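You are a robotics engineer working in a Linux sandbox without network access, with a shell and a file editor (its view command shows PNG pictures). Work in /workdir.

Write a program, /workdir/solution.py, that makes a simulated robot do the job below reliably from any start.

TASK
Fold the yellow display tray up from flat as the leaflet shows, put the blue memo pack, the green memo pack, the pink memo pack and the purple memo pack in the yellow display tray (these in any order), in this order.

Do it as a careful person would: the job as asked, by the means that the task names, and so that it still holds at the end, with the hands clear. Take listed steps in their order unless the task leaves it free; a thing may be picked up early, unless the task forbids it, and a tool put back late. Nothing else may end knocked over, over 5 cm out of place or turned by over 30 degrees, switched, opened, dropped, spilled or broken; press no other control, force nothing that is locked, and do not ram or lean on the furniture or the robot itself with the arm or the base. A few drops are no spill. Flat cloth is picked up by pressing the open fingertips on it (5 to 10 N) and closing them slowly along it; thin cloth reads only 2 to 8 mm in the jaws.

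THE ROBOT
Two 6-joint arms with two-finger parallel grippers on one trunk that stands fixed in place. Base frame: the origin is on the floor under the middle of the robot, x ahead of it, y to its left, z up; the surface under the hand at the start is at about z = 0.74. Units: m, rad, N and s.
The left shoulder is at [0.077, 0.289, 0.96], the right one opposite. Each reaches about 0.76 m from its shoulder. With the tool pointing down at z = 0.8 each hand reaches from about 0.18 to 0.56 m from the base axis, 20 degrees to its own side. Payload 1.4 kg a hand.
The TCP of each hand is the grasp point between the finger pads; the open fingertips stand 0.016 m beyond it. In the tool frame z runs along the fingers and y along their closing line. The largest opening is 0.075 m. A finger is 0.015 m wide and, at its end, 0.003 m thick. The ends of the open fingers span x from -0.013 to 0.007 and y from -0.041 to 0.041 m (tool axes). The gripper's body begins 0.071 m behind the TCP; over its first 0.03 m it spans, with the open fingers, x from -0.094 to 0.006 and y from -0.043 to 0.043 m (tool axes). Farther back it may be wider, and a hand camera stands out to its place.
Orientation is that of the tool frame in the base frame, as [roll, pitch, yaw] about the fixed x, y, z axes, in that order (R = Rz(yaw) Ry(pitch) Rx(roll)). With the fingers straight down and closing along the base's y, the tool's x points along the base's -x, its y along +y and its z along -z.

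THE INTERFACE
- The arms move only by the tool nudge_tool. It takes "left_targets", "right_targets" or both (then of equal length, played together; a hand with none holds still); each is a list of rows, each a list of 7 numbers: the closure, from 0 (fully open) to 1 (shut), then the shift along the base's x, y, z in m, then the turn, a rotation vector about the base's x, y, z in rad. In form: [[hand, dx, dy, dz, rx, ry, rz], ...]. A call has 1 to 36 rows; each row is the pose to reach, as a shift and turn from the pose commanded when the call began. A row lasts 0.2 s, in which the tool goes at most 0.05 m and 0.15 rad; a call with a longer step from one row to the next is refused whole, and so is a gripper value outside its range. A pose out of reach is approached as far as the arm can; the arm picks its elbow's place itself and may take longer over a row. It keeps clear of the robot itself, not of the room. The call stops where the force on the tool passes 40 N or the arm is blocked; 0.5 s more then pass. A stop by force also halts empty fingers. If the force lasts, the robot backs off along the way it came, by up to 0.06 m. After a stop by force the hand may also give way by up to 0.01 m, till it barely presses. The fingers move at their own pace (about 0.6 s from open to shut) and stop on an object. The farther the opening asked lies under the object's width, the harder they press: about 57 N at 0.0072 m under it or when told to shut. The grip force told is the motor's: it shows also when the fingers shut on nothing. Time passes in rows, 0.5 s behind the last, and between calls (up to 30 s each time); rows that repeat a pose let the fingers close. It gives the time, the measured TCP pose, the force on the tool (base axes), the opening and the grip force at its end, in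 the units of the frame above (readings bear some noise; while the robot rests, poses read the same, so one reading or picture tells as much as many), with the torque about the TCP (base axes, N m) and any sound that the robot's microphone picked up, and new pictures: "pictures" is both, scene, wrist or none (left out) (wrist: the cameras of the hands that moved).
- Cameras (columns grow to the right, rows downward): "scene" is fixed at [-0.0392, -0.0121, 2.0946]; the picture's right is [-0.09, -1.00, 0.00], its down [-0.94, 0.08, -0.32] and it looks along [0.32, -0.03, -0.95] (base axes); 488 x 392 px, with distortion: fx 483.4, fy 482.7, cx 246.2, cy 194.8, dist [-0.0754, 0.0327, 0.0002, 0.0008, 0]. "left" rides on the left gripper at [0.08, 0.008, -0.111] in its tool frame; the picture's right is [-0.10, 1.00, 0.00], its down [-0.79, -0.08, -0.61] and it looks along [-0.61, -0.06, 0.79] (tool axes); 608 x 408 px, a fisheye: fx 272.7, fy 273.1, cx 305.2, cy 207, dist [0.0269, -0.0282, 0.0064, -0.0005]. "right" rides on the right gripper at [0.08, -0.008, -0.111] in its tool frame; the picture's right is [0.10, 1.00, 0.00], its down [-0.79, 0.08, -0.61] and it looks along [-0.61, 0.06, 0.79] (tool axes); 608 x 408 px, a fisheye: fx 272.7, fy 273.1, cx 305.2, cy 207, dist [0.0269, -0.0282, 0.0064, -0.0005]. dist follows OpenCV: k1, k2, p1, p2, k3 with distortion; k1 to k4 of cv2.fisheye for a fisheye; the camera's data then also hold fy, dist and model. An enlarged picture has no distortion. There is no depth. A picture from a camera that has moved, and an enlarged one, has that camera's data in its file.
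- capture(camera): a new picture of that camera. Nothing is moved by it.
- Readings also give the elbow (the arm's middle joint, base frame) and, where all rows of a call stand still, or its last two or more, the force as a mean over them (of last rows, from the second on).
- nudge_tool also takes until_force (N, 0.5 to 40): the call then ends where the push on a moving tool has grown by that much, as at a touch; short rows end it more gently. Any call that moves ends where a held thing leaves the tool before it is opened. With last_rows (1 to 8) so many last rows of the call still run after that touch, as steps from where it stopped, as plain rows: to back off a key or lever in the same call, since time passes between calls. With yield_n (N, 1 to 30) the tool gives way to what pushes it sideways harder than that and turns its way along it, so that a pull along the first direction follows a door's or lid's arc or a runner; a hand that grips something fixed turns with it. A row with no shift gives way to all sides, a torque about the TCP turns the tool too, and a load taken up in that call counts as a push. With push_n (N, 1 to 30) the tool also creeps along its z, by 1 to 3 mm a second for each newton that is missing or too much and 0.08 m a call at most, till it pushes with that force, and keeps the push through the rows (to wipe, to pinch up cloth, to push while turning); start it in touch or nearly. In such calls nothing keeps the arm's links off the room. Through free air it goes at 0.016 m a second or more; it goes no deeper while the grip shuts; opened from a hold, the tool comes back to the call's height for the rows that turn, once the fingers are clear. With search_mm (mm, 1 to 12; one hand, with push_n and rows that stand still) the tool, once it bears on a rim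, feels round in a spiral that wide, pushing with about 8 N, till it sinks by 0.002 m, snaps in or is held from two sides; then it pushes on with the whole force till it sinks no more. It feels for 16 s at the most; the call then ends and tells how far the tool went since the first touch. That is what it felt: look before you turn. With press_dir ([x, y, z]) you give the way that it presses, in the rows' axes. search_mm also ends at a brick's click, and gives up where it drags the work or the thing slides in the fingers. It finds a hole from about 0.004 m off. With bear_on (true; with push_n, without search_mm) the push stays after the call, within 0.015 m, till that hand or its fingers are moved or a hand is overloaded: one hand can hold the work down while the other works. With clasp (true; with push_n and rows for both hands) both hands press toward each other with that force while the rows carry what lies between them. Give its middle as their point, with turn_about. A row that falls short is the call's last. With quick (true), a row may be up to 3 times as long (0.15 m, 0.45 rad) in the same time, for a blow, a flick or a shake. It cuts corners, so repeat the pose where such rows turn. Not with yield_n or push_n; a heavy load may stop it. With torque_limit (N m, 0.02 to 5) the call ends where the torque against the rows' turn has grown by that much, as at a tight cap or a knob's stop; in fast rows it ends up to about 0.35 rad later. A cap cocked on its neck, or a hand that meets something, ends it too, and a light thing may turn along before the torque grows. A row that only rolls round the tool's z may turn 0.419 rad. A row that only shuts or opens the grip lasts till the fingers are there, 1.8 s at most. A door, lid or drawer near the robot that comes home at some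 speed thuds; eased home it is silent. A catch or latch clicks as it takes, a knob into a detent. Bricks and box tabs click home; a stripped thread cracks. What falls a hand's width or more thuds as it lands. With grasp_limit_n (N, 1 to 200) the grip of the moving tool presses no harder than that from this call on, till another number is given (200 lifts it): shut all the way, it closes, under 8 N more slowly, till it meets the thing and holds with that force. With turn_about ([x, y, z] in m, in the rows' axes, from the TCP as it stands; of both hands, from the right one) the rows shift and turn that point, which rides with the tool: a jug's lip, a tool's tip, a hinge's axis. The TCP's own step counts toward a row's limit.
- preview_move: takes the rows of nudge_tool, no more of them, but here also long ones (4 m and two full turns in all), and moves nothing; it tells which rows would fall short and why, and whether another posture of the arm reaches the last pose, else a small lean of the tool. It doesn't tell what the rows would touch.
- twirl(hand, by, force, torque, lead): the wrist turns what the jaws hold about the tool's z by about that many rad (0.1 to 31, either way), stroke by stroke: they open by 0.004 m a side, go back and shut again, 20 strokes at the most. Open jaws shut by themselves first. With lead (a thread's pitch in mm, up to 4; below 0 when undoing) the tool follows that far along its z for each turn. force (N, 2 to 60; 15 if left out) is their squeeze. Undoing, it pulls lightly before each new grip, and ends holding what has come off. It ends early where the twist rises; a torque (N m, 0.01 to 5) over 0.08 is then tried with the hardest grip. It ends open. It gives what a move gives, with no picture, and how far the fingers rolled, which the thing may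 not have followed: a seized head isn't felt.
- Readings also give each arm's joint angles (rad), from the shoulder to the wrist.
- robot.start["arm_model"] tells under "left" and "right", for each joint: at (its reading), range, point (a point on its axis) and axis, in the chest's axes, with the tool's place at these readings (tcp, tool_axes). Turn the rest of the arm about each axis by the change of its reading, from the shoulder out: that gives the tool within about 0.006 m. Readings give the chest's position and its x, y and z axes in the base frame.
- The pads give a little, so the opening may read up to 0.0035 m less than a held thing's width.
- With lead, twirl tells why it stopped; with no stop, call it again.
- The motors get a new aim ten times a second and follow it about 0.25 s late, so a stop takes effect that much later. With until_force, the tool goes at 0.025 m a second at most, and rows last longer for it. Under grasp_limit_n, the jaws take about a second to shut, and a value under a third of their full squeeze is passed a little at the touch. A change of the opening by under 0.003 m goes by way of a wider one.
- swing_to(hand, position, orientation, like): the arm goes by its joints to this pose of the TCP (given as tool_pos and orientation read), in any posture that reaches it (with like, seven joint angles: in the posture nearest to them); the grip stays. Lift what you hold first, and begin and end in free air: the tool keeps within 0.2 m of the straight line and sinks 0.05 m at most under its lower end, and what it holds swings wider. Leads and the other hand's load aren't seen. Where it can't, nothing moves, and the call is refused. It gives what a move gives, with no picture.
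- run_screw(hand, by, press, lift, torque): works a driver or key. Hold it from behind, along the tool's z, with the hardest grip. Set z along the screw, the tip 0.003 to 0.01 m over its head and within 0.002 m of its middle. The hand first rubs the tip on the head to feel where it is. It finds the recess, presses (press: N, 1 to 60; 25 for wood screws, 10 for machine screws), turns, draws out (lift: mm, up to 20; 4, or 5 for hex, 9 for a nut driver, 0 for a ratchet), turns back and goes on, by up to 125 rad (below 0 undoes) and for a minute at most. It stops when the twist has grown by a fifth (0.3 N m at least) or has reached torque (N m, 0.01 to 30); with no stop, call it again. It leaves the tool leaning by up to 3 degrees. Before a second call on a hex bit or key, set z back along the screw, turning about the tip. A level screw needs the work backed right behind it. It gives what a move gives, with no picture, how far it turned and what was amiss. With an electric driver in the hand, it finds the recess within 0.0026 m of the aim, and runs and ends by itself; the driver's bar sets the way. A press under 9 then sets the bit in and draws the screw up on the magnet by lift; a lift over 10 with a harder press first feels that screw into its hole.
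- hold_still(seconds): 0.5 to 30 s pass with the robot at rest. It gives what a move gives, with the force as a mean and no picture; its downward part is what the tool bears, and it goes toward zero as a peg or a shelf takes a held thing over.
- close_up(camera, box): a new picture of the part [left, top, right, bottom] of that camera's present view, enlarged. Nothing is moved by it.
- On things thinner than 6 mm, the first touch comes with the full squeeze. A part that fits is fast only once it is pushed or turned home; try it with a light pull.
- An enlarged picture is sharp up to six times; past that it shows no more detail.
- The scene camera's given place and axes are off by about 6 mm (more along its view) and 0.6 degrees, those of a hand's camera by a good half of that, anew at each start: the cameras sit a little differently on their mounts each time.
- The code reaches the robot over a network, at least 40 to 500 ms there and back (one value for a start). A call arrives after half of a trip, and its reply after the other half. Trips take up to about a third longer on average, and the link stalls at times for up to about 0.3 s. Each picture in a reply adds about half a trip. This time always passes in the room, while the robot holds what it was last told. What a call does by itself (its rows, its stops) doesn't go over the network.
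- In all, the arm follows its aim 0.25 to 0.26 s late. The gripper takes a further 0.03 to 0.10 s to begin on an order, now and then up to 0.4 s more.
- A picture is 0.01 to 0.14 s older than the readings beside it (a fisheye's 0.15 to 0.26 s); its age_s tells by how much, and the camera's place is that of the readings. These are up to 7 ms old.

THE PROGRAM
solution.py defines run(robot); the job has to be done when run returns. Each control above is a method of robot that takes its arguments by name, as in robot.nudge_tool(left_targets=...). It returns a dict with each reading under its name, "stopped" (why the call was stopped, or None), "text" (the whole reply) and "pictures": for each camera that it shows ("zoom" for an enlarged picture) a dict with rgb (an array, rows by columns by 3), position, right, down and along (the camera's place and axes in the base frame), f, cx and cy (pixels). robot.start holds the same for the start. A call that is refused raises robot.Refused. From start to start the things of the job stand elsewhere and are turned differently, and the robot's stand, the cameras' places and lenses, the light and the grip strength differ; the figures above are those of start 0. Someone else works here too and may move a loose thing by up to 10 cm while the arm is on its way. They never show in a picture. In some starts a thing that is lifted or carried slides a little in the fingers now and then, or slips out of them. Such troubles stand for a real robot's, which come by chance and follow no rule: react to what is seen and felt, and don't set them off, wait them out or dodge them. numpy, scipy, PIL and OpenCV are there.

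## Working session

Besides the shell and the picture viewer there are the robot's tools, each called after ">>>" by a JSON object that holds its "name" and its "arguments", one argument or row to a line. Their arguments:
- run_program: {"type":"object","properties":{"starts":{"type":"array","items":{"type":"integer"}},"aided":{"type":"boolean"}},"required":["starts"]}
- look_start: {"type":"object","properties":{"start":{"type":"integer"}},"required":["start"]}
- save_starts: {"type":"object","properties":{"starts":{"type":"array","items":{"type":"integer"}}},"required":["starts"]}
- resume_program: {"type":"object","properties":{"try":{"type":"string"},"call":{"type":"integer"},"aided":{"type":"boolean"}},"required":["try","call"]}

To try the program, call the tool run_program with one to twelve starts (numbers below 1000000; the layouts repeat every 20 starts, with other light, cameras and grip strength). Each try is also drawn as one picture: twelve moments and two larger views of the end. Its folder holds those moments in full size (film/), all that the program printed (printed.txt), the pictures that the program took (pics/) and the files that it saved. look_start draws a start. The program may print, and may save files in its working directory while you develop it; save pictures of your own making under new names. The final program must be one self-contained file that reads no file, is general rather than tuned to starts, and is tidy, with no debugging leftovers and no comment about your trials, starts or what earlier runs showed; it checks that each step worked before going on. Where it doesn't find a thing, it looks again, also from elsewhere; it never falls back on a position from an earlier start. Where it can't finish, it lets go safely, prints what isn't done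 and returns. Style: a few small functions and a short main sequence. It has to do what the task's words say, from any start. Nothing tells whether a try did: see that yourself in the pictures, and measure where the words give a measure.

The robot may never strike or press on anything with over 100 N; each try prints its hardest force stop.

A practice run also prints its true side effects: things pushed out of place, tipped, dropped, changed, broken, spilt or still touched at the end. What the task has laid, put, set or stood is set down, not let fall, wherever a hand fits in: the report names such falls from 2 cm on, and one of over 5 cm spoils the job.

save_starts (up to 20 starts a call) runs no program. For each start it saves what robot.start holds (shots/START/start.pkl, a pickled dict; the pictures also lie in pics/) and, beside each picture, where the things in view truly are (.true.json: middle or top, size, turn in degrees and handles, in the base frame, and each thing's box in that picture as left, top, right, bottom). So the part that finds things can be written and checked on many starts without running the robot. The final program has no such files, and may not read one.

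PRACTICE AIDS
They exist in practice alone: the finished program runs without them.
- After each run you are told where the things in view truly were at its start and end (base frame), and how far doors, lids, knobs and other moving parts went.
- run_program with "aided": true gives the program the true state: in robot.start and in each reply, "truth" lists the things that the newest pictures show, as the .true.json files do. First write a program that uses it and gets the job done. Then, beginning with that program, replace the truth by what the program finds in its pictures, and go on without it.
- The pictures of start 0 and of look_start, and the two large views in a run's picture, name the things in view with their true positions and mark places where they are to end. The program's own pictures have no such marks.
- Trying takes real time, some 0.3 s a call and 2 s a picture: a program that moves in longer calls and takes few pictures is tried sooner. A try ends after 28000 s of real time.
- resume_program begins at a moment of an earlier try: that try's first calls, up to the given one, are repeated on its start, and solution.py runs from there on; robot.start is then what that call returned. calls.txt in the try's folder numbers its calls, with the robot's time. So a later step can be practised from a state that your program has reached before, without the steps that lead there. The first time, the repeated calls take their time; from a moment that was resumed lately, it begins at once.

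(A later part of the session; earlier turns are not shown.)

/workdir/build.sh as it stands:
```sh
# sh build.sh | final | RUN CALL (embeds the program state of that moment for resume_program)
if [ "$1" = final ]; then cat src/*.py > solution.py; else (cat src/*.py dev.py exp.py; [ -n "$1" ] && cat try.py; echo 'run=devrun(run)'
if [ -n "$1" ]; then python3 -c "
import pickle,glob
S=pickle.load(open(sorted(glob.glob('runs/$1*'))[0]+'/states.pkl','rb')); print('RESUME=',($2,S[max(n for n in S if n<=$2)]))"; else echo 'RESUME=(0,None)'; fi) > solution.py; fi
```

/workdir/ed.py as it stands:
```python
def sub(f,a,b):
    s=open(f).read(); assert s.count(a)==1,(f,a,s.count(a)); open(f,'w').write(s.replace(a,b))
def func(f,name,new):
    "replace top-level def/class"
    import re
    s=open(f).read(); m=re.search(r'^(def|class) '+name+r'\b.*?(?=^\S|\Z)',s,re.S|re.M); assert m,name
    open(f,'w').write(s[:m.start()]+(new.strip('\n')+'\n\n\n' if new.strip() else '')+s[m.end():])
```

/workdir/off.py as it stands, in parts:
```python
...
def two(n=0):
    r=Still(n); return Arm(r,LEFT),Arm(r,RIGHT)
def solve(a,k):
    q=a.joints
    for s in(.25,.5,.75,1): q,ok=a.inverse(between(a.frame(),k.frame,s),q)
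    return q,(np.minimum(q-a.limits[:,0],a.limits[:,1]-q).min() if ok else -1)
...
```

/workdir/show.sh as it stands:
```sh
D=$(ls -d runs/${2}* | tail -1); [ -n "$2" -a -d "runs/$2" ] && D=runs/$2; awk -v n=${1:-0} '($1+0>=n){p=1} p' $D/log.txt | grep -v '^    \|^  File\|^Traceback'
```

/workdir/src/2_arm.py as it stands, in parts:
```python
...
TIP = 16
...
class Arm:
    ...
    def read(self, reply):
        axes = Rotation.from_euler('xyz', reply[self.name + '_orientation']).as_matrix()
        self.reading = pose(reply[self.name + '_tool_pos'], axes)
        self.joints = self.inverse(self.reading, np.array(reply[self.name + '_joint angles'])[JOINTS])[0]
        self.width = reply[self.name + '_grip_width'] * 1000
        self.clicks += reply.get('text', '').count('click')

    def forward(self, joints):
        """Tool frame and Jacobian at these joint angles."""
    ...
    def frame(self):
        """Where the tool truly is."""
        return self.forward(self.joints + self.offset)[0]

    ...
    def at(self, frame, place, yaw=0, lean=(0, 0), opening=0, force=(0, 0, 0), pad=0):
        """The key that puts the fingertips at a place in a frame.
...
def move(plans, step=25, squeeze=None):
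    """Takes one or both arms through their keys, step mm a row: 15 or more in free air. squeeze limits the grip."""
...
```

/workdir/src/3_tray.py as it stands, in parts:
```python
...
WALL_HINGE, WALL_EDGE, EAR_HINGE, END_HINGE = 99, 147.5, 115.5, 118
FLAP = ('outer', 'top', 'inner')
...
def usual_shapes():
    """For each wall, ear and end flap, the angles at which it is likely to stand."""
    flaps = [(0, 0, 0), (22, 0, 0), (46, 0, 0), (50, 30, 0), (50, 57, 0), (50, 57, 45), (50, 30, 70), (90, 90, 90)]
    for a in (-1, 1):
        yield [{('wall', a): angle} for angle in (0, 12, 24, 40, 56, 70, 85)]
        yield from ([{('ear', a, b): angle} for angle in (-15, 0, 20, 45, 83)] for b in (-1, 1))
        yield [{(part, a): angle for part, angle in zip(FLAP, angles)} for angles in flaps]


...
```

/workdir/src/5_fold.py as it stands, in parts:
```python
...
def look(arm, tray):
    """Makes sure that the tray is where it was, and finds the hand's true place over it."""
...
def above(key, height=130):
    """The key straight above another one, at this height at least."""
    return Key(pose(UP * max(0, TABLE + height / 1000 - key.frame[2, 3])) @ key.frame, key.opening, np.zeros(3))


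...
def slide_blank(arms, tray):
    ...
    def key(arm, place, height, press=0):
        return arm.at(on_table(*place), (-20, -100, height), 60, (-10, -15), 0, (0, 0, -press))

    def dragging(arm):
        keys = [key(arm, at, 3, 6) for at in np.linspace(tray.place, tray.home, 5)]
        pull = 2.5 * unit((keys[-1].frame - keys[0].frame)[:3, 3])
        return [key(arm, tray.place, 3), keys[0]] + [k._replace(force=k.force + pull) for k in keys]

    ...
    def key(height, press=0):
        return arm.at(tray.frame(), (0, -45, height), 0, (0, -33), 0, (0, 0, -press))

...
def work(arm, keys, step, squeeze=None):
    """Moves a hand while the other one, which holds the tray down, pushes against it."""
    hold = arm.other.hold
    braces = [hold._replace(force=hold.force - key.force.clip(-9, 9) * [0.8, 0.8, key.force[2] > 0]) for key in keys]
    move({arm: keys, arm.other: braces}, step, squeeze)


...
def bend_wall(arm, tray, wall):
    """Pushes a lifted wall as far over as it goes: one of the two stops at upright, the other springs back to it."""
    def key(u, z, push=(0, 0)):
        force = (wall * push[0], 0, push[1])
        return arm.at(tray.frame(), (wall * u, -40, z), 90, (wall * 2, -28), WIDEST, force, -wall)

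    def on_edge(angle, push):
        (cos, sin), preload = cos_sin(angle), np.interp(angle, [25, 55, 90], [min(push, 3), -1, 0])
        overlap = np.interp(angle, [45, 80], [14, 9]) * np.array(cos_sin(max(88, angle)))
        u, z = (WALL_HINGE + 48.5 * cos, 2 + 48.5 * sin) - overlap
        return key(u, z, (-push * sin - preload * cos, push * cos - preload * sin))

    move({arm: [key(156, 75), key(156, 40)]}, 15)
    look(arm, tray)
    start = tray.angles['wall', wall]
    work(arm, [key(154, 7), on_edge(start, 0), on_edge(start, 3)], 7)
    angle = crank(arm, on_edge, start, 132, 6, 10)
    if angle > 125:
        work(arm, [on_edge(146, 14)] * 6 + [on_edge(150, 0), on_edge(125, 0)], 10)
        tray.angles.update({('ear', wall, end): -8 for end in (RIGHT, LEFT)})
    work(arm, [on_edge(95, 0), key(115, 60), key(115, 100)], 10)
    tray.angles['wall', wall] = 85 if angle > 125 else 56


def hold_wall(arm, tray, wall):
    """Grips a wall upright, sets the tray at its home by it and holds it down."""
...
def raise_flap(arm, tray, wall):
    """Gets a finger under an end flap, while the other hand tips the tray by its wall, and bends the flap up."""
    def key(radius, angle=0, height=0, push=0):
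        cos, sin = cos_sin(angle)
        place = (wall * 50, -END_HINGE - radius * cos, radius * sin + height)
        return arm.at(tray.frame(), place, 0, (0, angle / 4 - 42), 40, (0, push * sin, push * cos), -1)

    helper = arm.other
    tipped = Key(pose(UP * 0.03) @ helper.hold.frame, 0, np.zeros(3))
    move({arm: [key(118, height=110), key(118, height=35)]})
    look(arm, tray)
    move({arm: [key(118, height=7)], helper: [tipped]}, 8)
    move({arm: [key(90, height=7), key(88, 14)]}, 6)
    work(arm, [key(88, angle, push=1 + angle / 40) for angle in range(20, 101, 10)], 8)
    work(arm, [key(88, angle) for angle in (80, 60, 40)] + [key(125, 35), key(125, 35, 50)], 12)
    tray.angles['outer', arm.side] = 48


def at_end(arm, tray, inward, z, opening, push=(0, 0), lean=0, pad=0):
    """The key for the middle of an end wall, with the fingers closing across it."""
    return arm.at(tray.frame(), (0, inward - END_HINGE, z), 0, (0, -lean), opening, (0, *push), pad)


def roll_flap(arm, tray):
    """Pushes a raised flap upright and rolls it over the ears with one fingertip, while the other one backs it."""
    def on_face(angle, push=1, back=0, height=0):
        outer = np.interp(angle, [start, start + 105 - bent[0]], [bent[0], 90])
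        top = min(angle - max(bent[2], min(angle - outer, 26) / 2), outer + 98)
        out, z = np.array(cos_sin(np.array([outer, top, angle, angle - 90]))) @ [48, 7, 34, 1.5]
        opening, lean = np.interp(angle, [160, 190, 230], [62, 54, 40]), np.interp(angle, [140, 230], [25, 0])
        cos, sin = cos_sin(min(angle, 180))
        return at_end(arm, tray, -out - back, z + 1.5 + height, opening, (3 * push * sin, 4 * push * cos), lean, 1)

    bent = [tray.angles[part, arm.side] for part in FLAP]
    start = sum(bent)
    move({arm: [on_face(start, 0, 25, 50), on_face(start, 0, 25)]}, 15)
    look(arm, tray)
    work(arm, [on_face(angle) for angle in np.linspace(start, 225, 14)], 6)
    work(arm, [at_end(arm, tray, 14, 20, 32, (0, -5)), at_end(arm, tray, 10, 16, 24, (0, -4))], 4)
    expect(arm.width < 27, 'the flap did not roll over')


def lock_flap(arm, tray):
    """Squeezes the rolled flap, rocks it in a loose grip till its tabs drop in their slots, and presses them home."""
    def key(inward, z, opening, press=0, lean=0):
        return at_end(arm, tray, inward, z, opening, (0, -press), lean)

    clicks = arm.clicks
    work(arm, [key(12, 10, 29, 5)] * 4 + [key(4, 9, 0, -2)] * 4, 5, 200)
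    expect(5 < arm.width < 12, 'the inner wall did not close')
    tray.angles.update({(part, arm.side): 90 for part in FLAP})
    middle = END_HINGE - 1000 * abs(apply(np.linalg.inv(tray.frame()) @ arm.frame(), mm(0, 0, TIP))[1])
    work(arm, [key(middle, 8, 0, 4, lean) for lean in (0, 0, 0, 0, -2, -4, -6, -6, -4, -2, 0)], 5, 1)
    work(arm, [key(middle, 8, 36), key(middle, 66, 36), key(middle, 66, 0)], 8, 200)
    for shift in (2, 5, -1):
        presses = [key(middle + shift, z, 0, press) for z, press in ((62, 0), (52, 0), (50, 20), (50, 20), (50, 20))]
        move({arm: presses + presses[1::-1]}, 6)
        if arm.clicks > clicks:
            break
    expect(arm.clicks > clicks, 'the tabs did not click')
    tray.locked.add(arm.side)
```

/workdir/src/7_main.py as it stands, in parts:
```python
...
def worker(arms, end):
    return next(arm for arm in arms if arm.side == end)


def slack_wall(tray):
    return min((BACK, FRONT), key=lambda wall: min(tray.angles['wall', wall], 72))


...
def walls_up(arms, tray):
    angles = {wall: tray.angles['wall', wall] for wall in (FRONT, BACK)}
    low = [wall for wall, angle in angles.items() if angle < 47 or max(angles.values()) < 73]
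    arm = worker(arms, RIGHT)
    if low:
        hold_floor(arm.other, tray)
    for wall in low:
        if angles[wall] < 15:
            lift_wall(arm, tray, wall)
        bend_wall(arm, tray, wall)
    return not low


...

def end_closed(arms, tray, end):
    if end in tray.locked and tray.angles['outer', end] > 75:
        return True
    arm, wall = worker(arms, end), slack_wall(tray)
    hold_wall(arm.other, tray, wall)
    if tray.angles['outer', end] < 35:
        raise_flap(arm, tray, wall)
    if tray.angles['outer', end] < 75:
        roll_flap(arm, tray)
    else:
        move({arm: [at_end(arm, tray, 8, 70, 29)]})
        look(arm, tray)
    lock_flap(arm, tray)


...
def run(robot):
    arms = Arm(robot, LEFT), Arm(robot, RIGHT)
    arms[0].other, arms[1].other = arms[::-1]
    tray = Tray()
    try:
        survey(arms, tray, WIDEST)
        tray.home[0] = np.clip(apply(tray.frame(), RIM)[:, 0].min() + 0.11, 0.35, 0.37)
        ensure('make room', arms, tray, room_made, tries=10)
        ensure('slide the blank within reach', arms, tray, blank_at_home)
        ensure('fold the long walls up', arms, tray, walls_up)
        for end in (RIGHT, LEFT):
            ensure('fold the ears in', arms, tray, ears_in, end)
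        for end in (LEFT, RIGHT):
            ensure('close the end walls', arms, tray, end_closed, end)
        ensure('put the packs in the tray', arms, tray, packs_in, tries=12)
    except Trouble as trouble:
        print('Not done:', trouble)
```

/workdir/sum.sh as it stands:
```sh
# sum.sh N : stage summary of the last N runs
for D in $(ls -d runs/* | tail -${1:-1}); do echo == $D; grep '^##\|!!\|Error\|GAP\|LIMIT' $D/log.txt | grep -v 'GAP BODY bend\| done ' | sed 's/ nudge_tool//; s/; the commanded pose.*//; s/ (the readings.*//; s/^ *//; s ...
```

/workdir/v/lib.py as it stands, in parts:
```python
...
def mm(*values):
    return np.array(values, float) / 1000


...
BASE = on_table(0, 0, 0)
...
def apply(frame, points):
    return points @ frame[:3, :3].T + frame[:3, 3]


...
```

View /workdir/v/a.png

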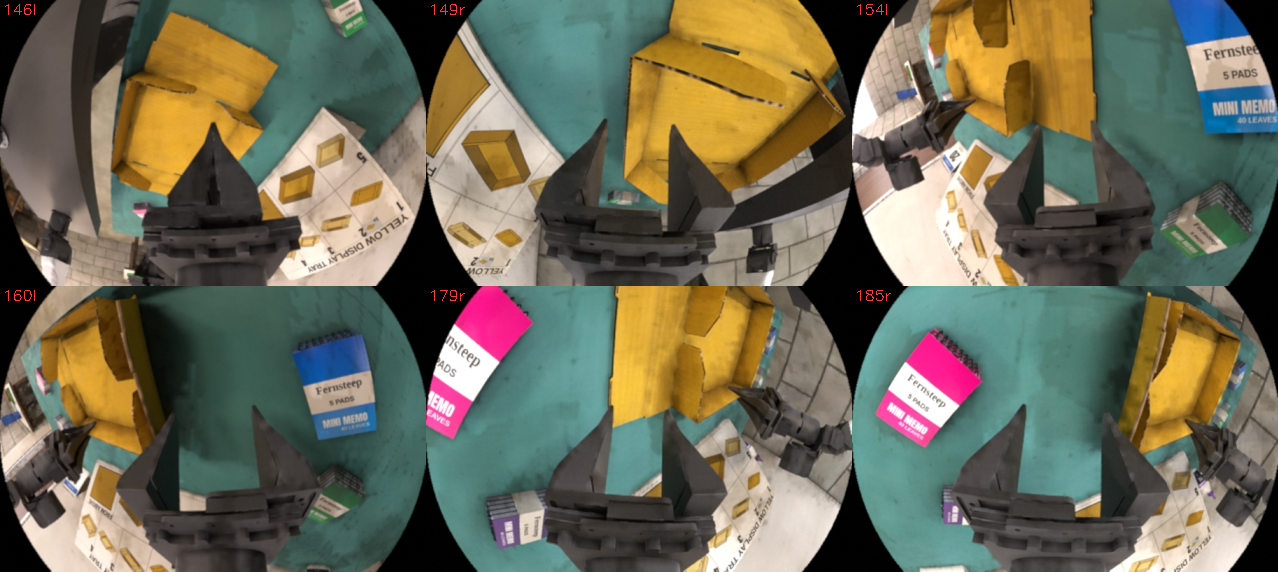

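```bash
cd /workdir && for s in 1 3 10; do grep -h ' dr \|!!.*stopped' runs/052_start$s/log.txt | sed 's/.*fit \[\([0-9]*\).* dr/\1/; s/ nudge_tool .*row [0-9]* (/ /; s/ hand.*//' | uniq | tr '\n' ' '; echo; echo; done; sh show.sh 52 052_start1 | head -14 | cut -c1-160
```

```text
2 [0 -2 1 -2 1 -0] 18 [2 -7 2 -3 0 0] 34 [1 -4 -6 1 -0 1] 49 [-0 -3 -6 3 2 1]   !! 59 left 106 [-2 4 -16 13 -7 -2] 126 [-2 17 -42 36 -16 -5] 146 [-1 13 -40 28 -22 -5]   !! 162 left 171 [1 7 -28 20 -22 -3] 195 [3 5 -22 18 -11 -0] 218 [1 1 -13 10 -6 1] 241 [3 3 -20 17 -9 3] 264 [3 1 -12 9 -10 3] 280 [2 0 -13 9 -10 3] 303 [1 1 -11 5 -10 1] 

2 [-2 -1 0 -0 2 -1] 18 [-1 -4 -1 1 -1 0] 35 [-2 -5 -5 1 -1 0] 50 [-1 -3 -7 1 -3 -1]   !! 96 left 109 [-2 2 -17 11 -8 -3] 130 [-2 3 -25 17 -16 -2] 150 [1 10 -47 41 -17 -4] 170 [2 5 -42 36 -22 -4] 194 [1 5 -40 37 -26 -5]   !! 210 right 219 [2 4 -45 45 -17 -4] 242 [-2 -7 -6 1 -6 0] 265 [-2 -9 -0 -3 -0 -0] 288 [-2 -7 1 -4 -5 -1] 311 [-2 -9 2 -4 -6 -1] 

2 [1 -1 -1 0 1 -1] 18 [2 -1 -4 0 2 3] 34 [0 -4 -2 -1 1 2] 50 [1 -3 -4 0 1 4] 66 [1 -3 -4 0 1 3] 81 [1 -3 -4 0 0 2] 137 [2 -3 -6 1 0 1] 157 [2 -2 -5 1 1 1] 177 [3 -4 -3 -2 2 -0]   !! 188 right   !! 195 left 199 [3 -0 -10 4 0 1] 217 [1 0 -11 6 -4 -0] 241 [1 0 -15 10 -3 1] 264 [1 -2 -11 10 -6 2] 287 [-0 -2 -7 5 -5 2] 310 [-2 0 -11 8 -8 0] 333 [-2 1 -14 10 -9 -1] 

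53 hold_floor:578 L[-3 51 1] e[-3 6 -2] F[1 4 25] w0.0 T[345 -10 2] 
54 lift_wall:597 R[-126 -185 35] e[-0 0 -0] F[0 -1 1] w58.2 T[345 -10 2] 
   fit [55] r 197 192 d [0 -5.2 1.6] [355 -11 2] off [0.8 -1.2 0.1 -2.7 0.9 -3.3]
56 lift_wall:599 R[-125 -186 12] e[-0 -1 0] F[0 -1 2] w58.2 T[345 -10 2] 
   fit [57] r 187 181 d [0.5 -0.2 0 ] [356 -10 2] off [0.8 -1.2 0.1 -2.8 0.9 -3.3]
58 lift_wall:601 R[-127 -187 2] e[-2 -2 2] F[-0 1 8] w58.2 T[345 -10 2] 
  !! 59 nudge_tool ['stopped in row 3 (left hand): the force on the tool passed its limit at 40 N (the readings are from after the stop); the commanded pose is 
60 lift_wall:602 R[-124 -185 2] e[-2 0 2] F[-5 -1 8] w36.8 T[344 -10 1] 
61 lift_wall:603 R[-124 -185 2] e[-2 -0 2] F[-1 1 14] w36.8 T[344 -10 1] 
62 lift_wall:604 R[-118 -186 23] e[-3 -1 5] F[-4 -1 4] w36.8 T[344 -10 1] fw=50
63 lift_wall:606 R[-121 -185 28] e[-6 -0 10] F[-2 0 5] w49.6 T[343 -10 1] fw=21
64 lift_wall:607 R[-106 -184 54] e[1 1 -2] F[4 1 -1] w49.9 T[343 -11 1] fw=21
65 bend_wall:637 R[-118 -40 42] e[1 -0 0] F[1 0 3] w73.0 T[343 -11 1] fw=21
   fit [66] r 117 115 d [1.9 -2.4 -1.5] [354 -11 1] fw=20 off [0.9 -1.1 0.1 -2.6 1 -3.7]
```

```bash
cd /workdir && cat > /tmp/t.py <<'E'
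RESUME=(0,None)
exec(open('off.py').read())
L,R=two()
q,_=solve(L,L.at(BASE,(330,-170,120),60,(-5,-5)))
J=L.forward(q)[1]
for d in ((-2,20,-36,33,-18,-6),(2,8,-36,39,-17,-3)): print(J@np.array(d))
E
python3 /tmp/t.py; cat runs/052_start1/calls.txt | sed -n 58,61p | cut -c1-400
```

```text
[ 1.3 -3.2  2.5 -6.8 23.  -6.1]
[ 0.4 -4.   5.9 -9.2 17.6 -7. ]
58 105.0 s nudge_tool
59 106.2 s nudge_tool
60 108.9 s nudge_tool
61 110.9 s nudge_tool
```

```bash
cd /workdir && cat > /tmp/e.py <<'E'
from ed import *
A='src/2_arm.py';T='src/3_tray.py';F='src/5_fold.py';P='src/6_packs.py';M='src/7_main.py'
sub(F,"key(arm, at, 3, 6) for at in np.linspace(tray.place, tray.home, 5)]","key(arm, at, 3, 10) for at in np.linspace(tray.place, tray.home, 5)]")
sub(F,"pull = 2.5 *","pull = 4 *")
sub(F,"[on_edge(146, 14)] * 6","[on_edge(150, 16 if start < 60 else 22)] * 8")
sub(F,"""{('ear', wall, end): -8 for""","""{('ear', wall, end): -12 for""")
sub(F,"""    work(arm, [key(88, angle, push=1 + angle / 40) for angle in range(20, 101, 10)], 8)
    work(arm, [key(88, angle) for angle in (80, 60, 40)]""","""    work(arm, [key(max(88, 83 + angle / 9), angle, push=1 + angle / 40) for angle in range(20, 101, 10)], 8)
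    work(arm, [key(92, angle) for angle in (80, 60, 40)]""")
sub(F,"""    move({arm: [on_face(start, 0, 25, 50), on_face(start, 0, 25)]}, 15)
    look(arm, tray)
""","""    move({arm: [above(on_face(start, 0, 25), 140), on_face(start, 0, 25)]}, 15)
""")
sub(F,"arm.width < 27","arm.width < 30")
sub(F,"""    work(arm, [key(middle, 8, 36), key(middle, 66, 36), key(middle, 66, 0)], 8, 200)
    for shift in (2, 5, -1):
        presses = [key(middle + shift, z, 0, press) for z, press in ((62, 0), (52, 0), (50, 20), (50, 20), (50, 20))]
        move({arm: presses + presses[1::-1]}, 6)
        if arm.clicks > clicks:
            break
""","""    work(arm, [key(middle, 12, 18), key(middle, 20, 36), key(middle, 66, 36), key(middle, 66, 0)], 8, 200)
    for inward in middle + np.array([0, 4, 8]):
        move({arm: [key(inward, 62, 0), key(inward, 45, 0)]}, 6)
        on_top = tips(arm, tray)[2] > 47
        move({arm: [key(inward, 50, 0, 20)] * 3 * int(on_top) + [key(inward, 52, 0), key(inward, 62, 0)]}, 6)
""")
sub(F,"""    middle = END_HINGE - 1000 * abs(apply(np.linalg.inv(tray.frame()) @ arm.frame(), mm(0, 0, TIP))[1])
    work(arm, [key(middle, 8, 0, 4, lean)""","""    middle = END_HINGE - abs(tips(arm, tray)[1])
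    work(arm, [key(middle, 8, 0, 4, lean)""")
sub(F,'''def at_end(''','''def tips(arm, tray):
    """Where the fingertips are on the tray."""
    return 1000 * apply(np.linalg.inv(tray.frame()) @ arm.frame(), mm(0, 0, TIP))


def at_end(''')
sub(T,"(46, 0, 0), (50, 30, 0),","(46, 0, 0), (40, 25, 0),")
sub(M,"max(angles.values()) < 73","max(angles.values()) < 75")
func(M,'end_closed','''def end_closed(arms, tray, end):
    outer, top, inner = (tray.angles[part, end] for part in FLAP)
    if end in tray.locked and outer > 75:
        return True
    arm, wall = worker(arms, end), slack_wall(tray)
    hold_wall(arm.other, tray, wall)
    if outer + top < 35:
        return raise_flap(arm, tray, wall)
    move({arm: [at_end(arm, tray, 8, 125, 60)]})
    look(arm, tray)
    if outer < 75:
        roll_flap(arm, tray)
    lock_flap(arm, tray)
''')
sub(M,"end_closed, end)","end_closed, end, tries=8)")
E
PYTHONPATH=. python3 /tmp/e.py && python3 dry.py 0.35 && python3 dry.py 0.37; sh build.sh; grep -h 'pick_pack\|lay_pack\|close_in\| pack ' runs/052_start1/log.txt | tail -24 | sed 's/ fw=.*//' | cut -c1-150
```

```text
  GAP BODY bend_wall:637 (-5, 'right', 5, 8) 
dry ok 
   pack 251 2.69 pi[338 -346 -10]129 T[316 -339 0]128
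252 close_in:877 R[-21 -351 50] e[-0 1 -1] F[-0 -0 2] w74.9 T[333 6 0]
   pack 253 2.69 pi[339 -342 -6]129 T[316 -339 0]128
254 pick_pack:910 R[-19 -350 3] e[1 -1 1] F[-0 0 3] w74.9 T[333 6 0]
255 pick_pack:912 R[-19 -349 3] e[1 -0 1] F[2 0 4] w55.0 T[333 6 0]
256 pick_pack:914 R[-19 -350 71] e[1 -1 -1] F[-0 -1 -3] w55.0 T[333 6 0]
257 lay_pack:927 R[38 -48 76] e[-3 2 -2] F[-6 -4 0] w55.0 T[333 6 0]
259 lay_pack:930 R[39 -51 11] e[-2 -1 0] F[-0 1 6] w55.0 T[333 6 0]
260 lay_pack:932 R[43 -50 72] e[2 0 2] F[1 -0 -2] w66.2 T[333 6 0]
272 close_in:877 R[167 -354 96] e[0 -1 0] F[-7 0 -1] w19.8 T[333 6 0]
   pack 273 2.58 pu[511 -335 -8]66 T[487 -340 0]66
274 close_in:877 R[151 -342 48] e[-2 0 -4] F[0 -1 2] w19.8 T[333 6 0]
   pack 275 2.34 pu[510 -332 -7]66 T[487 -340 0]66
288 pick_pack:908 R[12 -267 87] e[-3 -0 -1] F[-0 -0 2] w74.6 T[333 6 0]
289 close_in:877 R[126 -375 98] e[1 1 1] F[-6 1 0] w74.6 T[333 6 0]
   pack 290 2.66 pu[468 -359 -14]66 T[447 -365 0]65
291 close_in:877 R[109 -369 47] e[-2 -2 1] F[1 -0 1] w74.6 T[333 6 0]
   pack 292 2.59 pu[470 -357 -9]66 T[447 -365 0]65
293 pick_pack:910 R[113 -366 -1] e[-0 -0 0] F[0 -1 2] w74.6 T[333 6 0]
294 pick_pack:912 R[113 -364 -2] e[-0 1 -1] F[-2 -1 5] w55.4 T[333 6 0]
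295 pick_pack:914 R[115 -365 66] e[2 0 -3] F[1 1 -4] w55.4 T[333 6 0]
296 lay_pack:927 R[-41 -48 78] e[0 2 -0] F[-3 -5 -2] w55.4 T[333 6 0]
298 lay_pack:930 R[-48 -53 2] e[-7 -3 -9] F[1 -1 6] w55.4 T[333 6 0]
299 lay_pack:932 R[-41 -49 70] e[0 1 -0] F[0 0 -2] w66.2 T[333 6 0]
```

>>> {"name": "run_program", "arguments": {
  "starts": [0,2,6,7,18],
  "aided": true
}}

```text
start 0: the program ran to its end; ended at 159 s after 81 calls; force stops 0; side effects: display is still touched; picture: runs/053_start0/film.png
truly, at the start (base frame, m): yellow display tray middle [0.369, -0.019, 0.741], turned -70.0 degrees; blue memo pack middle [0.377, 0.279, 0.754], turned 156.0 degrees; yellow display tray inside top [0.373, -0.017, 0.743], turned -70.0 degrees; green memo pack middle [0.497, 0.324, 0.754], turned -128.0 degrees; pink memo pack middle [0.265, -0.342, 0.754], turned 105.0 degrees; purple memo pack middle [0.366, -0.422, 0.754], turned -167.0 degrees; yellow display tray left outer wall middle [0.32, 0.115, 0.741], turned to 0.0 degrees (shut 90.0, open 0.0); yellow display tray left wall top middle [0.311, 0.141, 0.741], turned to 0.0 degrees (shut 90.0, open 0.0); yellow display tray left inner wall middle [0.301, 0.166, 0.741], turned to 0.0 degrees (shut 90.0, open 0.0); yellow display tray right outer wall middle [0.418, -0.152, 0.741], turned to 0.0 degrees (shut 90.0, open 0.0); yellow display tray right front ear middle [0.31, -0.211, 0.741], turned to 0.0 degrees (shut 90.0, open 0.0); yellow display tray right wall top middle [0.428, -0.178, 0.741], turned to 0.0 degrees (shut 90.0, open 0.0); yellow display tray right inner wall middle [0.437, -0.203, 0.741], turned to 0.0 degrees (shut 90.0, open 0.0); yellow display tray left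 front ear middle [0.2, 0.089, 0.741], turned to 0.0 degrees (shut 90.0, open 0.0); yellow display tray left back ear middle [0.428, 0.173, 0.741], turned to 0.0 degrees (shut 90.0, open 0.0); yellow display tray front wall middle [0.253, -0.061, 0.741], turned to 0.0 degrees (shut 90.0, open 0.0)
truly, at the end (base frame, m): yellow display tray middle [0.344, -0.004, 0.741], turned -87.0 degrees; blue memo pack middle [0.374, 0.355, 0.754], turned 156.0 degrees; yellow display tray inside top [0.348, -0.003, 0.743], turned -87.0 degrees; green memo pack middle [0.497, 0.324, 0.754], turned -128.0 degrees; pink memo pack middle [0.309, -0.565, 0.754], turned 82.0 degrees; purple memo pack middle [0.366, -0.422, 0.754], turned -167.0 degrees; yellow display tray left outer wall middle [0.336, 0.139, 0.742], turned to 0.1 degrees (shut 90.0, open 0.0); yellow display tray right outer wall middle [0.352, -0.146, 0.742], turned to 0.1 degrees (shut 90.0, open 0.0); yellow display tray left wall top middle [0.335, 0.166, 0.742], turned to -0.0 degrees (shut 90.0, open 0.0); yellow display tray right wall top middle [0.353, -0.173, 0.742], turned to -0.0 degrees (shut 90.0, open 0.0); yellow display tray left inner wall middle [0.333, 0.193, 0.742], turned to -0.0 degrees (shut 90.0, open 0.0); yellow display tray right inner wall middle [0.355, -0.2, 0.742], turned to -0.0 degrees (shut 90.0, open 0.0); yellow display tray right front ear middle [0.231, -0.17, 0.742], turned to 0.1 degrees (shut 90.0, open 0.0); yellow display tray left front ear middle [0.214, 0.149, 0.742], turned to 0.0 degrees (shut 90.0, open 0.0); yellow display tray front wall middle [0.221, -0.01, 0.742], turned to 0.1 degrees (shut 90.0, open 0.0); yellow display tray left back ear middle [0.457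, 0.163, 0.742], turned to 0.0 degrees (shut 90.0, open 0.0)
truly, parts that move: yellow display tray left outer wall turns from 90 (shut) to 0 (open) degrees: 0 at the start, 0 to 0.1 on the way, 0.1 at the end; yellow display tray left wall top turns from 90 (shut) to 0 (open) degrees: 0 at the start, 0 to 0 on the way, -0 at the end; yellow display tray left inner wall turns from 90 (shut) to 0 (open) degrees: 0 at the start, 0 to 0 on the way, -0 at the end; yellow display tray right outer wall turns from 90 (shut) to 0 (open) degrees: 0 at the start, 0 to 0.1 on the way, 0.1 at the end; yellow display tray right front ear turns from 90 (shut) to 0 (open) degrees: 0 at the start, 0 to 0.1 on the way, 0.1 at the end; yellow display tray right wall top turns from 90 (shut) to 0 (open) degrees: 0 at the start, 0 to 0 on the way, -0 at the end; yellow display tray right inner wall turns from 90 (shut) to 0 (open) degrees: 0 at the start, 0 to 0 on the way, -0 at the end; yellow display tray left front ear turns from 90 (shut) to 0 (open) degrees: 0 at the start, 0 to 0 on the way, 0 at the end
Not done: slide the blank within reach: it does not stay so

start 2: the program ran to its end; ended at 281 s after 132 calls; force stops 0; side effects: display is still touched; picture: runs/053_start2/film.png
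truly, at the start (base frame, m): yellow display tray middle [0.411, -0.002, 0.741], turned -99.0 degrees; blue memo pack middle [0.431, 0.383, 0.754], turned 82.0 degrees; yellow display tray inside top [0.415, -0.003, 0.743], turned -99.0 degrees; green memo pack middle [0.429, 0.301, 0.754], turned -98.0 degrees; pink memo pack middle [0.424, -0.312, 0.754], turned -162.0 degrees; purple memo pack middle [0.709, -0.197, 0.754], turned -114.0 degrees; yellow display tray right wall top middle [0.383, -0.169, 0.741], turned to 0.0 degrees (shut 90.0, open 0.0); yellow display tray right inner wall middle [0.379, -0.196, 0.741], turned to 0.0 degrees (shut 90.0, open 0.0); yellow display tray right outer wall middle [0.388, -0.142, 0.741], turned to 0.0 degrees (shut 90.0, open 0.0); yellow display tray left front ear middle [0.317, 0.176, 0.741], turned to 0.0 degrees (shut 90.0, open 0.0); yellow display tray right front ear middle [0.265, -0.14, 0.741], turned to 0.0 degrees (shut 90.0, open 0.0); yellow display tray front wall middle [0.289, 0.018, 0.741], turned to 0.0 degrees (shut 90.0, open 0.0); yellow display tray left outer wall middle [0.434, 0.139, 0.741], turned to 0.0 degrees (shut 90.0, open 0.0); yellow display tray left wall top middle [0.438, 0.166, 0.741], turned to 0.0 degrees (shut 90.0, open 0.0); yellow display tray left inner wall middle [0.443, 0.192, 0.741], turned to 0.0 degrees (shut 90.0, open 0.0); yellow display tray right back ear middle [0.505, -0.179, 0.741], turned to 0.0 degrees (shut 90.0, open 0.0)
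truly, at the end (base frame, m): yellow display tray middle [0.358, 0.002, 0.741], turned -94.0 degrees; blue memo pack middle [0.434, 0.399, 0.754], turned 71.0 degrees; yellow display tray inside top [0.362, 0.001, 0.743], turned -94.0 degrees; green memo pack middle [0.338, 0.368, 0.754], turned -98.0 degrees; pink memo pack middle [0.443, -0.355, 0.754], turned -162.0 degrees; purple memo pack middle [0.416, -0.538, 0.754], turned -130.0 degrees; yellow display tray right front ear middle [0.244, -0.151, 0.764], turned to -0.4 degrees (shut 90.0, open 0.0); yellow display tray left outer wall middle [0.367, 0.144, 0.742], turned to 0.5 degrees (shut 90.0, open 0.0); yellow display tray left wall top middle [0.369, 0.171, 0.742], turned to -0.0 degrees (shut 90.0, open 0.0); yellow display tray front wall middle [0.254, 0.009, 0.765], turned to 79.1 degrees (shut 90.0, open 0.0); yellow display tray back wall middle [0.471, -0.006, 0.761], turned to 54.2 degrees (shut 90.0, open 0.0); yellow display tray right inner wall middle [0.345, -0.195, 0.742], turned to 0.1 degrees (shut 90.0, open 0.0); yellow display tray right wall top middle [0.347, -0.168, 0.742], turned to -0.1 degrees (shut 90.0, open 0.0); yellow display tray right outer wall middle [0.348, -0.14, 0.742], turned to 0.2 degrees (shut 90.0, open 0.0); yellow display tray left inner wall middle [0.371, 0.198, 0.742], turned to -0.0 degrees (shut 90.0, open 0.0); yellow display tray left front ear middle [0.265, 0.168, 0.764], turned to -0.4 degrees (shut 90.0, open 0.0)
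truly, parts that move: yellow display tray right wall top turns from 90 (shut) to 0 (open) degrees: 0 at the start, -0.1 to 0 on the way, -0.1 at the end; yellow display tray right inner wall turns from 90 (shut) to 0 (open) degrees: 0 at the start, 0 to 0.2 on the way, 0.1 at the end; yellow display tray right outer wall turns from 90 (shut) to 0 (open) degrees: 0 at the start, 0 to 0.4 on the way, 0.2 at the end; yellow display tray left front ear turns from 90 (shut) to 0 (open) degrees: 0 at the start, -2.1 to 0.1 on the way, -0.4 at the end; yellow display tray right front ear turns from 90 (shut) to 0 (open) degrees: 0 at the start, -2.1 to 0.8 on the way, -0.4 at the end; yellow display tray front wall turns from 90 (shut) to 0 (open) degrees: 0 at the start, 0 to 135.6 on the way, 79.1 at the end; yellow display tray left outer wall turns from 90 (shut) to 0 (open) degrees: 0 at the start, 0 to 0.5 on the way, 0.5 at the end; yellow display tray left wall top turns from 90 (shut) to 0 (open) degrees: 0 at the start, 0 to 0 on the way, -0 at the end
Not done: fold the long walls up: a pose was out of reach

start 6: the program ran to its end; ended at 610 s after 243 calls; force stops 1, the hardest at 40 N; side effects: display is still touched; picture: runs/053_start6/film.png
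truly, at the start (base frame, m): yellow display tray middle [0.412, -0.182, 0.741], turned 113.0 degrees; blue memo pack middle [0.422, 0.198, 0.754], turned 139.0 degrees; yellow display tray inside top [0.408, -0.184, 0.743], turned 113.0 degrees; green memo pack middle [0.627, 0.207, 0.754], turned -144.0 degrees; pink memo pack middle [0.508, -0.473, 0.754], turned 4.0 degrees; purple memo pack middle [0.695, -0.434, 0.754], turned 37.0 degrees; yellow display tray back wall middle [0.299, -0.231, 0.741], turned to 0.0 degrees (shut 90.0, open 0.0); yellow display tray left back ear middle [0.364, -0.377, 0.741], turned to 0.0 degrees (shut 90.0, open 0.0); yellow display tray left outer wall middle [0.468, -0.313, 0.741], turned to 0.0 degrees (shut 90.0, open 0.0); yellow display tray right back ear middle [0.237, -0.084, 0.741], turned to 0.0 degrees (shut 90.0, open 0.0); yellow display tray left wall top middle [0.479, -0.338, 0.741], turned to 0.0 degrees (shut 90.0, open 0.0); yellow display tray right outer wall middle [0.355, -0.052, 0.741], turned to 0.0 degrees (shut 90.0, open 0.0); yellow display tray left inner wall middle [0.49, -0.363, 0.741], turned to 0.0 degrees (shut 90.0, open 0.0); yellow display tray right wall top middle [0.344, -0.026, 0.741], turned to 0.0 degrees (shut 90.0, open 0.0); yellow display tray front wall middle [0.525, -0.133, 0.741], turned to 0.0 degrees (shut 90.0, open 0.0); yellow display tray right inner wall middle [0.334, -0.002, 0.741], turned to 0.0 degrees (shut 90.0, open 0.0)
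truly, at the end (base frame, m): yellow display tray middle [0.347, 0.019, 0.741], turned 93.0 degrees; blue memo pack middle [0.329, 0.36, 0.754], turned 140.0 degrees; yellow display tray inside top [0.343, 0.018, 0.743], turned 93.0 degrees; green memo pack middle [0.455, 0.362, 0.754], turned -142.0 degrees; pink memo pack middle [0.265, -0.556, 0.754], turned 13.0 degrees; purple memo pack middle [0.323, -0.558, 0.754], turned 13.0 degrees; yellow display tray right outer wall middle [0.34, 0.161, 0.742], turned to 0.2 degrees (shut 90.0, open 0.0); yellow display tray front wall middle [0.46, 0.024, 0.761], turned to 55.5 degrees (shut 90.0, open 0.0); yellow display tray back wall middle [0.245, 0.014, 0.765], turned to 83.1 degrees (shut 90.0, open 0.0); yellow display tray right wall top middle [0.339, 0.188, 0.742], turned to -0.0 degrees (shut 90.0, open 0.0); yellow display tray right inner wall middle [0.338, 0.215, 0.742], turned to -0.0 degrees (shut 90.0, open 0.0); yellow display tray left front ear middle [0.466, -0.136, 0.76], turned to 0.6 degrees (shut 90.0, open 0.0); yellow display tray right back ear middle [0.225, 0.171, 0.763], turned to -16.4 degrees (shut 90.0, open 0.0); yellow display tray right front ear middle [0.451, 0.184, 0.76], turned to 0.0 degrees (shut 90.0, open 0.0); yellow display tray left outer wall middle [0.354, -0.124, 0.742], turned to 0.0 degrees (shut 90.0, open 0.0); yellow display tray left wall top middle [0.355, -0.151, 0.742], turned to -0.2 degrees (shut 90.0, open 0.0)
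truly, parts that move: yellow display tray back wall turns from 90 (shut) to 0 (open) degrees: 0 at the start, 0 to 135.3 on the way, 83.1 at the end; yellow display tray left back ear turns from 90 (shut) to 0 (open) degrees: 0 at the start, -16.5 to 1 on the way, -16.4 at the end; yellow display tray left outer wall turns from 90 (shut) to 0 (open) degrees: 0 at the start, 0 to 0.1 on the way, 0 at the end; yellow display tray right back ear turns from 90 (shut) to 0 (open) degrees: 0 at the start, -16.5 to 0.1 on the way, -16.4 at the end; yellow display tray left wall top turns from 90 (shut) to 0 (open) degrees: 0 at the start, -0.2 to 0 on the way, -0.2 at the end; yellow display tray right outer wall turns from 90 (shut) to 0 (open) degrees: 0 at the start, 0 to 0.2 on the way, 0.2 at the end; yellow display tray left inner wall turns from 90 (shut) to 0 (open) degrees: 0 at the start, 0 to 0.3 on the way, 0.2 at the end; yellow display tray right wall top turns from 90 (shut) to 0 (open) degrees: 0 at the start, 0 to 0 on the way, -0 at the end
Not done: fold the long walls up: the ear slipped

start 7: the program ran to its end; ended at 919 s after 359 calls; force stops 0; side effects: none; picture: runs/053_start7/film.png
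truly, at the start (base frame, m): yellow display tray middle [0.352, 0.023, 0.741], turned -86.0 degrees; blue memo pack middle [0.238, 0.399, 0.754], turned -57.0 degrees; yellow display tray inside top [0.356, 0.023, 0.743], turned -86.0 degrees; green memo pack middle [0.457, 0.378, 0.754], turned 33.0 degrees; pink memo pack middle [0.393, -0.23, 0.754], turned -83.0 degrees; purple memo pack middle [0.536, -0.302, 0.754], turned -16.0 degrees; yellow display tray left outer wall middle [0.341, 0.165, 0.741], turned to 0.0 degrees (shut 90.0, open 0.0); yellow display tray left wall top middle [0.339, 0.192, 0.741], turned to 0.0 degrees (shut 90.0, open 0.0); yellow display tray right outer wall middle [0.362, -0.119, 0.741], turned to 0.0 degrees (shut 90.0, open 0.0); yellow display tray left inner wall middle [0.338, 0.219, 0.741], turned to 0.0 degrees (shut 90.0, open 0.0); yellow display tray right wall top middle [0.364, -0.147, 0.741], turned to 0.0 degrees (shut 90.0, open 0.0); yellow display tray right inner wall middle [0.366, -0.173, 0.741], turned to 0.0 degrees (shut 90.0, open 0.0); yellow display tray right front ear middle [0.242, -0.145, 0.741], turned to 0.0 degrees (shut 90.0, open 0.0); yellow display tray left back ear middle [0.462, 0.191, 0.741], turned to 0.0 degrees (shut 90.0, open 0.0); yellow display tray front wall middle [0.229, 0.014, 0.741], turned to 0.0 degrees (shut 90.0, open 0.0); yellow display tray left front ear middle [0.219, 0.173, 0.741], turned to 0.0 degrees (shut 90.0, open 0.0)
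truly, at the end (base frame, m): yellow display tray middle [0.35, 0.007, 0.741], turned -90.0 degrees; blue memo pack middle [0.392, 0.066, 0.757], turned 179.0 degrees; yellow display tray inside top [0.354, 0.007, 0.743], turned -90.0 degrees; green memo pack middle [0.31, 0.066, 0.757], turned 0.0 degrees; pink memo pack middle [0.389, -0.049, 0.757], turned 0.0 degrees; purple memo pack middle [0.309, -0.052, 0.757], turned -1.0 degrees; yellow display tray left wall top middle [0.351, 0.122, 0.79], turned to 82.3 degrees (shut 90.0, open 0.0); yellow display tray right wall top middle [0.349, -0.108, 0.79], turned to 81.1 degrees (shut 90.0, open 0.0); yellow display tray left back ear middle [0.405, 0.121, 0.765], turned to 89.7 degrees (shut 90.0, open 0.0); yellow display tray left outer wall middle [0.351, 0.125, 0.766], turned to 89.4 degrees (shut 90.0, open 0.0); yellow display tray right back ear middle [0.403, -0.109, 0.765], turned to 89.7 degrees (shut 90.0, open 0.0); yellow display tray right outer wall middle [0.349, -0.112, 0.766], turned to 89.5 degrees (shut 90.0, open 0.0); yellow display tray left inner wall middle [0.351, 0.118, 0.767], turned to 96.8 degrees (shut 90.0, open 0.0); yellow display tray right inner wall middle [0.349, -0.105, 0.767], turned to 97.9 degrees (shut 90.0, open 0.0); yellow display tray left front ear middle [0.295, 0.122, 0.767], turned to 89.7 degrees (shut 90.0, open 0.0); yellow display tray right front ear middle [0.293, -0.108, 0.767], turned to 89.7 degrees (shut 90.0, open 0.0)
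truly, parts that move: yellow display tray left outer wall turns from 90 (shut) to 0 (open) degrees: 0 at the start, 0 to 90.5 on the way, 89.4 at the end; yellow display tray left wall top turns from 90 (shut) to 0 (open) degrees: 0 at the start, 0 to 99.7 on the way, 82.3 at the end; yellow display tray right outer wall turns from 90 (shut) to 0 (open) degrees: 0 at the start, -0.4 to 90.5 on the way, 89.5 at the end; yellow display tray left inner wall turns from 90 (shut) to 0 (open) degrees: 0 at the start, 0 to 110.1 on the way, 96.8 at the end; yellow display tray right wall top turns from 90 (shut) to 0 (open) degrees: 0 at the start, -0.2 to 99.2 on the way, 81.1 at the end; yellow display tray right inner wall turns from 90 (shut) to 0 (open) degrees: 0 at the start, 0 to 110.3 on the way, 97.9 at the end; yellow display tray right front ear turns from 90 (shut) to 0 (open) degrees: 0 at the start, -7.8 to 146.8 on the way, 89.7 at the end; yellow display tray left back ear turns from 90 (shut) to 0 (open) degrees: 0 at the start, 0 to 146.1 on the way, 89.7 at the end

start 18: the program ran to its end; ended at 417 s after 188 calls; force stops 1, the hardest at 40 N; side effects: display is still touched; picture: runs/053_start18/film.png
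truly, at the start (base frame, m): yellow display tray middle [0.474, -0.104, 0.741], turned -62.0 degrees; blue memo pack middle [0.419, 0.277, 0.754], turned -22.0 degrees; yellow display tray inside top [0.477, -0.102, 0.743], turned -62.0 degrees; green memo pack middle [0.674, 0.278, 0.754], turned 83.0 degrees; pink memo pack middle [0.432, -0.41, 0.754], turned -162.0 degrees; purple memo pack middle [0.586, -0.464, 0.754], turned -151.0 degrees; yellow display tray left front ear middle [0.292, -0.018, 0.741], turned to 0.0 degrees (shut 90.0, open 0.0); yellow display tray left inner wall middle [0.383, 0.071, 0.741], turned to 0.0 degrees (shut 90.0, open 0.0); yellow display tray front wall middle [0.364, -0.161, 0.741], turned to 0.0 degrees (shut 90.0, open 0.0); yellow display tray left wall top middle [0.395, 0.047, 0.741], turned to 0.0 degrees (shut 90.0, open 0.0); yellow display tray left outer wall middle [0.408, 0.023, 0.741], turned to 0.0 degrees (shut 90.0, open 0.0); yellow display tray right front ear middle [0.44, -0.302, 0.741], turned to 0.0 degrees (shut 90.0, open 0.0); yellow display tray left back ear middle [0.508, 0.094, 0.741], turned to 0.0 degrees (shut 90.0, open 0.0); yellow display tray right outer wall middle [0.539, -0.23, 0.741], turned to 0.0 degrees (shut 90.0, open 0.0); yellow display tray right wall top middle [0.552, -0.254, 0.741], turned to 0.0 degrees (shut 90.0, open 0.0); yellow display tray right inner wall middle [0.564, -0.278, 0.741], turned to 0.0 degrees (shut 90.0, open 0.0)
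truly, at the end (base frame, m): yellow display tray middle [0.375, -0.005, 0.741], turned -92.0 degrees; blue memo pack middle [0.359, 0.353, 0.754], turned -22.0 degrees; yellow display tray inside top [0.379, -0.005, 0.743], turned -92.0 degrees; green memo pack middle [0.478, 0.39, 0.754], turned 85.0 degrees; pink memo pack middle [0.391, -0.407, 0.754], turned -161.0 degrees; purple memo pack middle [0.39, -0.542, 0.754], turned -167.0 degrees; yellow display tray right front ear middle [0.27, -0.162, 0.764], turned to 2.4 degrees (shut 90.0, open 0.0); yellow display tray left outer wall middle [0.379, 0.137, 0.742], turned to 0.2 degrees (shut 90.0, open 0.0); yellow display tray left wall top middle [0.38, 0.165, 0.742], turned to -0.0 degrees (shut 90.0, open 0.0); yellow display tray front wall middle [0.273, -0.002, 0.765], turned to 82.1 degrees (shut 90.0, open 0.0); yellow display tray back wall middle [0.479, -0.008, 0.765], turned to 76.9 degrees (shut 90.0, open 0.0); yellow display tray right wall top middle [0.37, -0.175, 0.742], turned to -0.1 degrees (shut 90.0, open 0.0); yellow display tray right inner wall middle [0.369, -0.202, 0.742], turned to 0.1 degrees (shut 90.0, open 0.0); yellow display tray right outer wall middle [0.371, -0.147, 0.742], turned to 0.0 degrees (shut 90.0, open 0.0); yellow display tray left inner wall middle [0.38, 0.192, 0.742], turned to -0.0 degrees (shut 90.0, open 0.0); yellow display tray left back ear middle [0.484, 0.152, 0.763], turned to -1.1 degrees (shut 90.0, open 0.0)
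truly, parts that move: yellow display tray left front ear turns from 90 (shut) to 0 (open) degrees: 0 at the start, -9.6 to 0 on the way, -9.5 at the end; yellow display tray left inner wall turns from 90 (shut) to 0 (open) degrees: 0 at the start, 0 to 0 on the way, -0 at the end; yellow display tray front wall turns from 90 (shut) to 0 (open) degrees: 0 at the start, 0 to 135.1 on the way, 82.1 at the end; yellow display tray left wall top turns from 90 (shut) to 0 (open) degrees: 0 at the start, 0 to 0 on the way, -0 at the end; yellow display tray left outer wall turns from 90 (shut) to 0 (open) degrees: 0 at the start, 0 to 0.5 on the way, 0.2 at the end; yellow display tray right front ear turns from 90 (shut) to 0 (open) degrees: 0 at the start, -9.6 to 17 on the way, 2.4 at the end; yellow display tray left back ear turns from 90 (shut) to 0 (open) degrees: 0 at the start, -1.2 to 0 on the way, -1.1 at the end; yellow display tray right outer wall turns from 90 (shut) to 0 (open) degrees: 0 at the start, -1.5 to 0.2 on the way, 0 at the end
Not done: fold the long walls up: the ear is not between the fingers
```

```bash
cd /workdir; sh sum.sh 5
```

```text
== runs/053_start0
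room_made 14;room_made 30;blank_at_home 45;blank_at_home 54;blank_at_home 63;blank_at_home 72;blank_at_home 81;
== runs/053_start18
room_made 14;room_made 30;room_made 46;room_made 62;blank_at_home 78;!! 116 ['stopped in row 5 (right hand): the force on the tool passed its limit at 40 N;walls_up 136;TROUBLE walls_up Trouble('the tray is not where it was');TROUBLE walls_up Trouble('the ear is not between the fingers');GAP BODY lift_wall:597 (-11, 'right', 4, 7);GAP BODY lift_wall:599 (-7, 'right', 4, 0);GAP BODY lift_wall:601 (-7, 'right', 5, 0);GAP BODY lift_wall:602 (-5, 'right', 5, 0);TROUBLE walls_up Trouble('the ear is not between the fingers');GAP BODY lift_wall:597 (-6, 'right', 4, 7);TROUBLE walls_up Trouble('the ear is not between the fingers');
== runs/053_start2
room_made 14;room_made 30;room_made 47;blank_at_home 62;walls_up 118;GAP BODY lift_wall:597 (-11, 'right', 4, 7);GAP BODY lift_wall:599 (-12, 'right', 4, 0);!! 129 ["right hand out of reach, approached as far as the arm can: row 1 (row 1: the arm would meet the robot's body; short by 0.008 m and 0.017 rad);TROUBLE walls_up Trouble('a pose was out of reach');GAP BODY let_go:550 (-17, 'right', 4, 2);!! 130 ["right hand out of reach, approached as far as the arm can: row 1 (row 1: the arm would meet the robot's body; short by 0.005 m and 0.017 rad);GAP BODY let_go:550 (-17, 'right', 4, 2);!! 131 ["right hand out of reach, approached as far as the arm can: row 1 (row 1: the arm would meet the robot's body; short by 0.004 m and 0.017 rad);GAP BODY let_go:550 (-17, 'right', 4, 2);!! 132 ["right hand out of reach, approached as far as the arm can: row 1 (row 1: the arm would meet the robot's body; short by 0.009 m and 0.017 rad);
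== runs/053_start6
room_made 14;room_made 31;room_made 56;room_made 81;blank_at_home 106;!! 127 ["right hand out of reach, approached as far as the arm can: row 1 (row 1: the arm would meet the robot's body; short by 0.007 m and 0.035 rad);TROUBLE walls_up Trouble('a pose was out of reach');!! 155 ['stopped in row 6 (right hand): the force on the tool passed its limit at 40 N;!! 158 ['stopped in row 22 (right hand): the held thing left the tool;TROUBLE walls_up Trouble('the ear slipped');walls_up 190;walls_up 217;walls_up 243;
== runs/053_start7
room_made 14;room_made 30;room_made 46;blank_at_home 61;TROUBLE walls_up Trouble('the ear is not between the fingers');walls_up 131;ears_in (-1) 151;ears_in (1) 171;end_closed (1) 187;!! 203 ['stopped in row 5 (left hand): the held thing left the tool;!! 208 ['click, click'];end_closed (1) 213;end_closed (-1) 229;!! 249 ['click, click'];end_closed (-1) 254;packs_in 277;packs_in 302;packs_in 325;packs_in 348;
```

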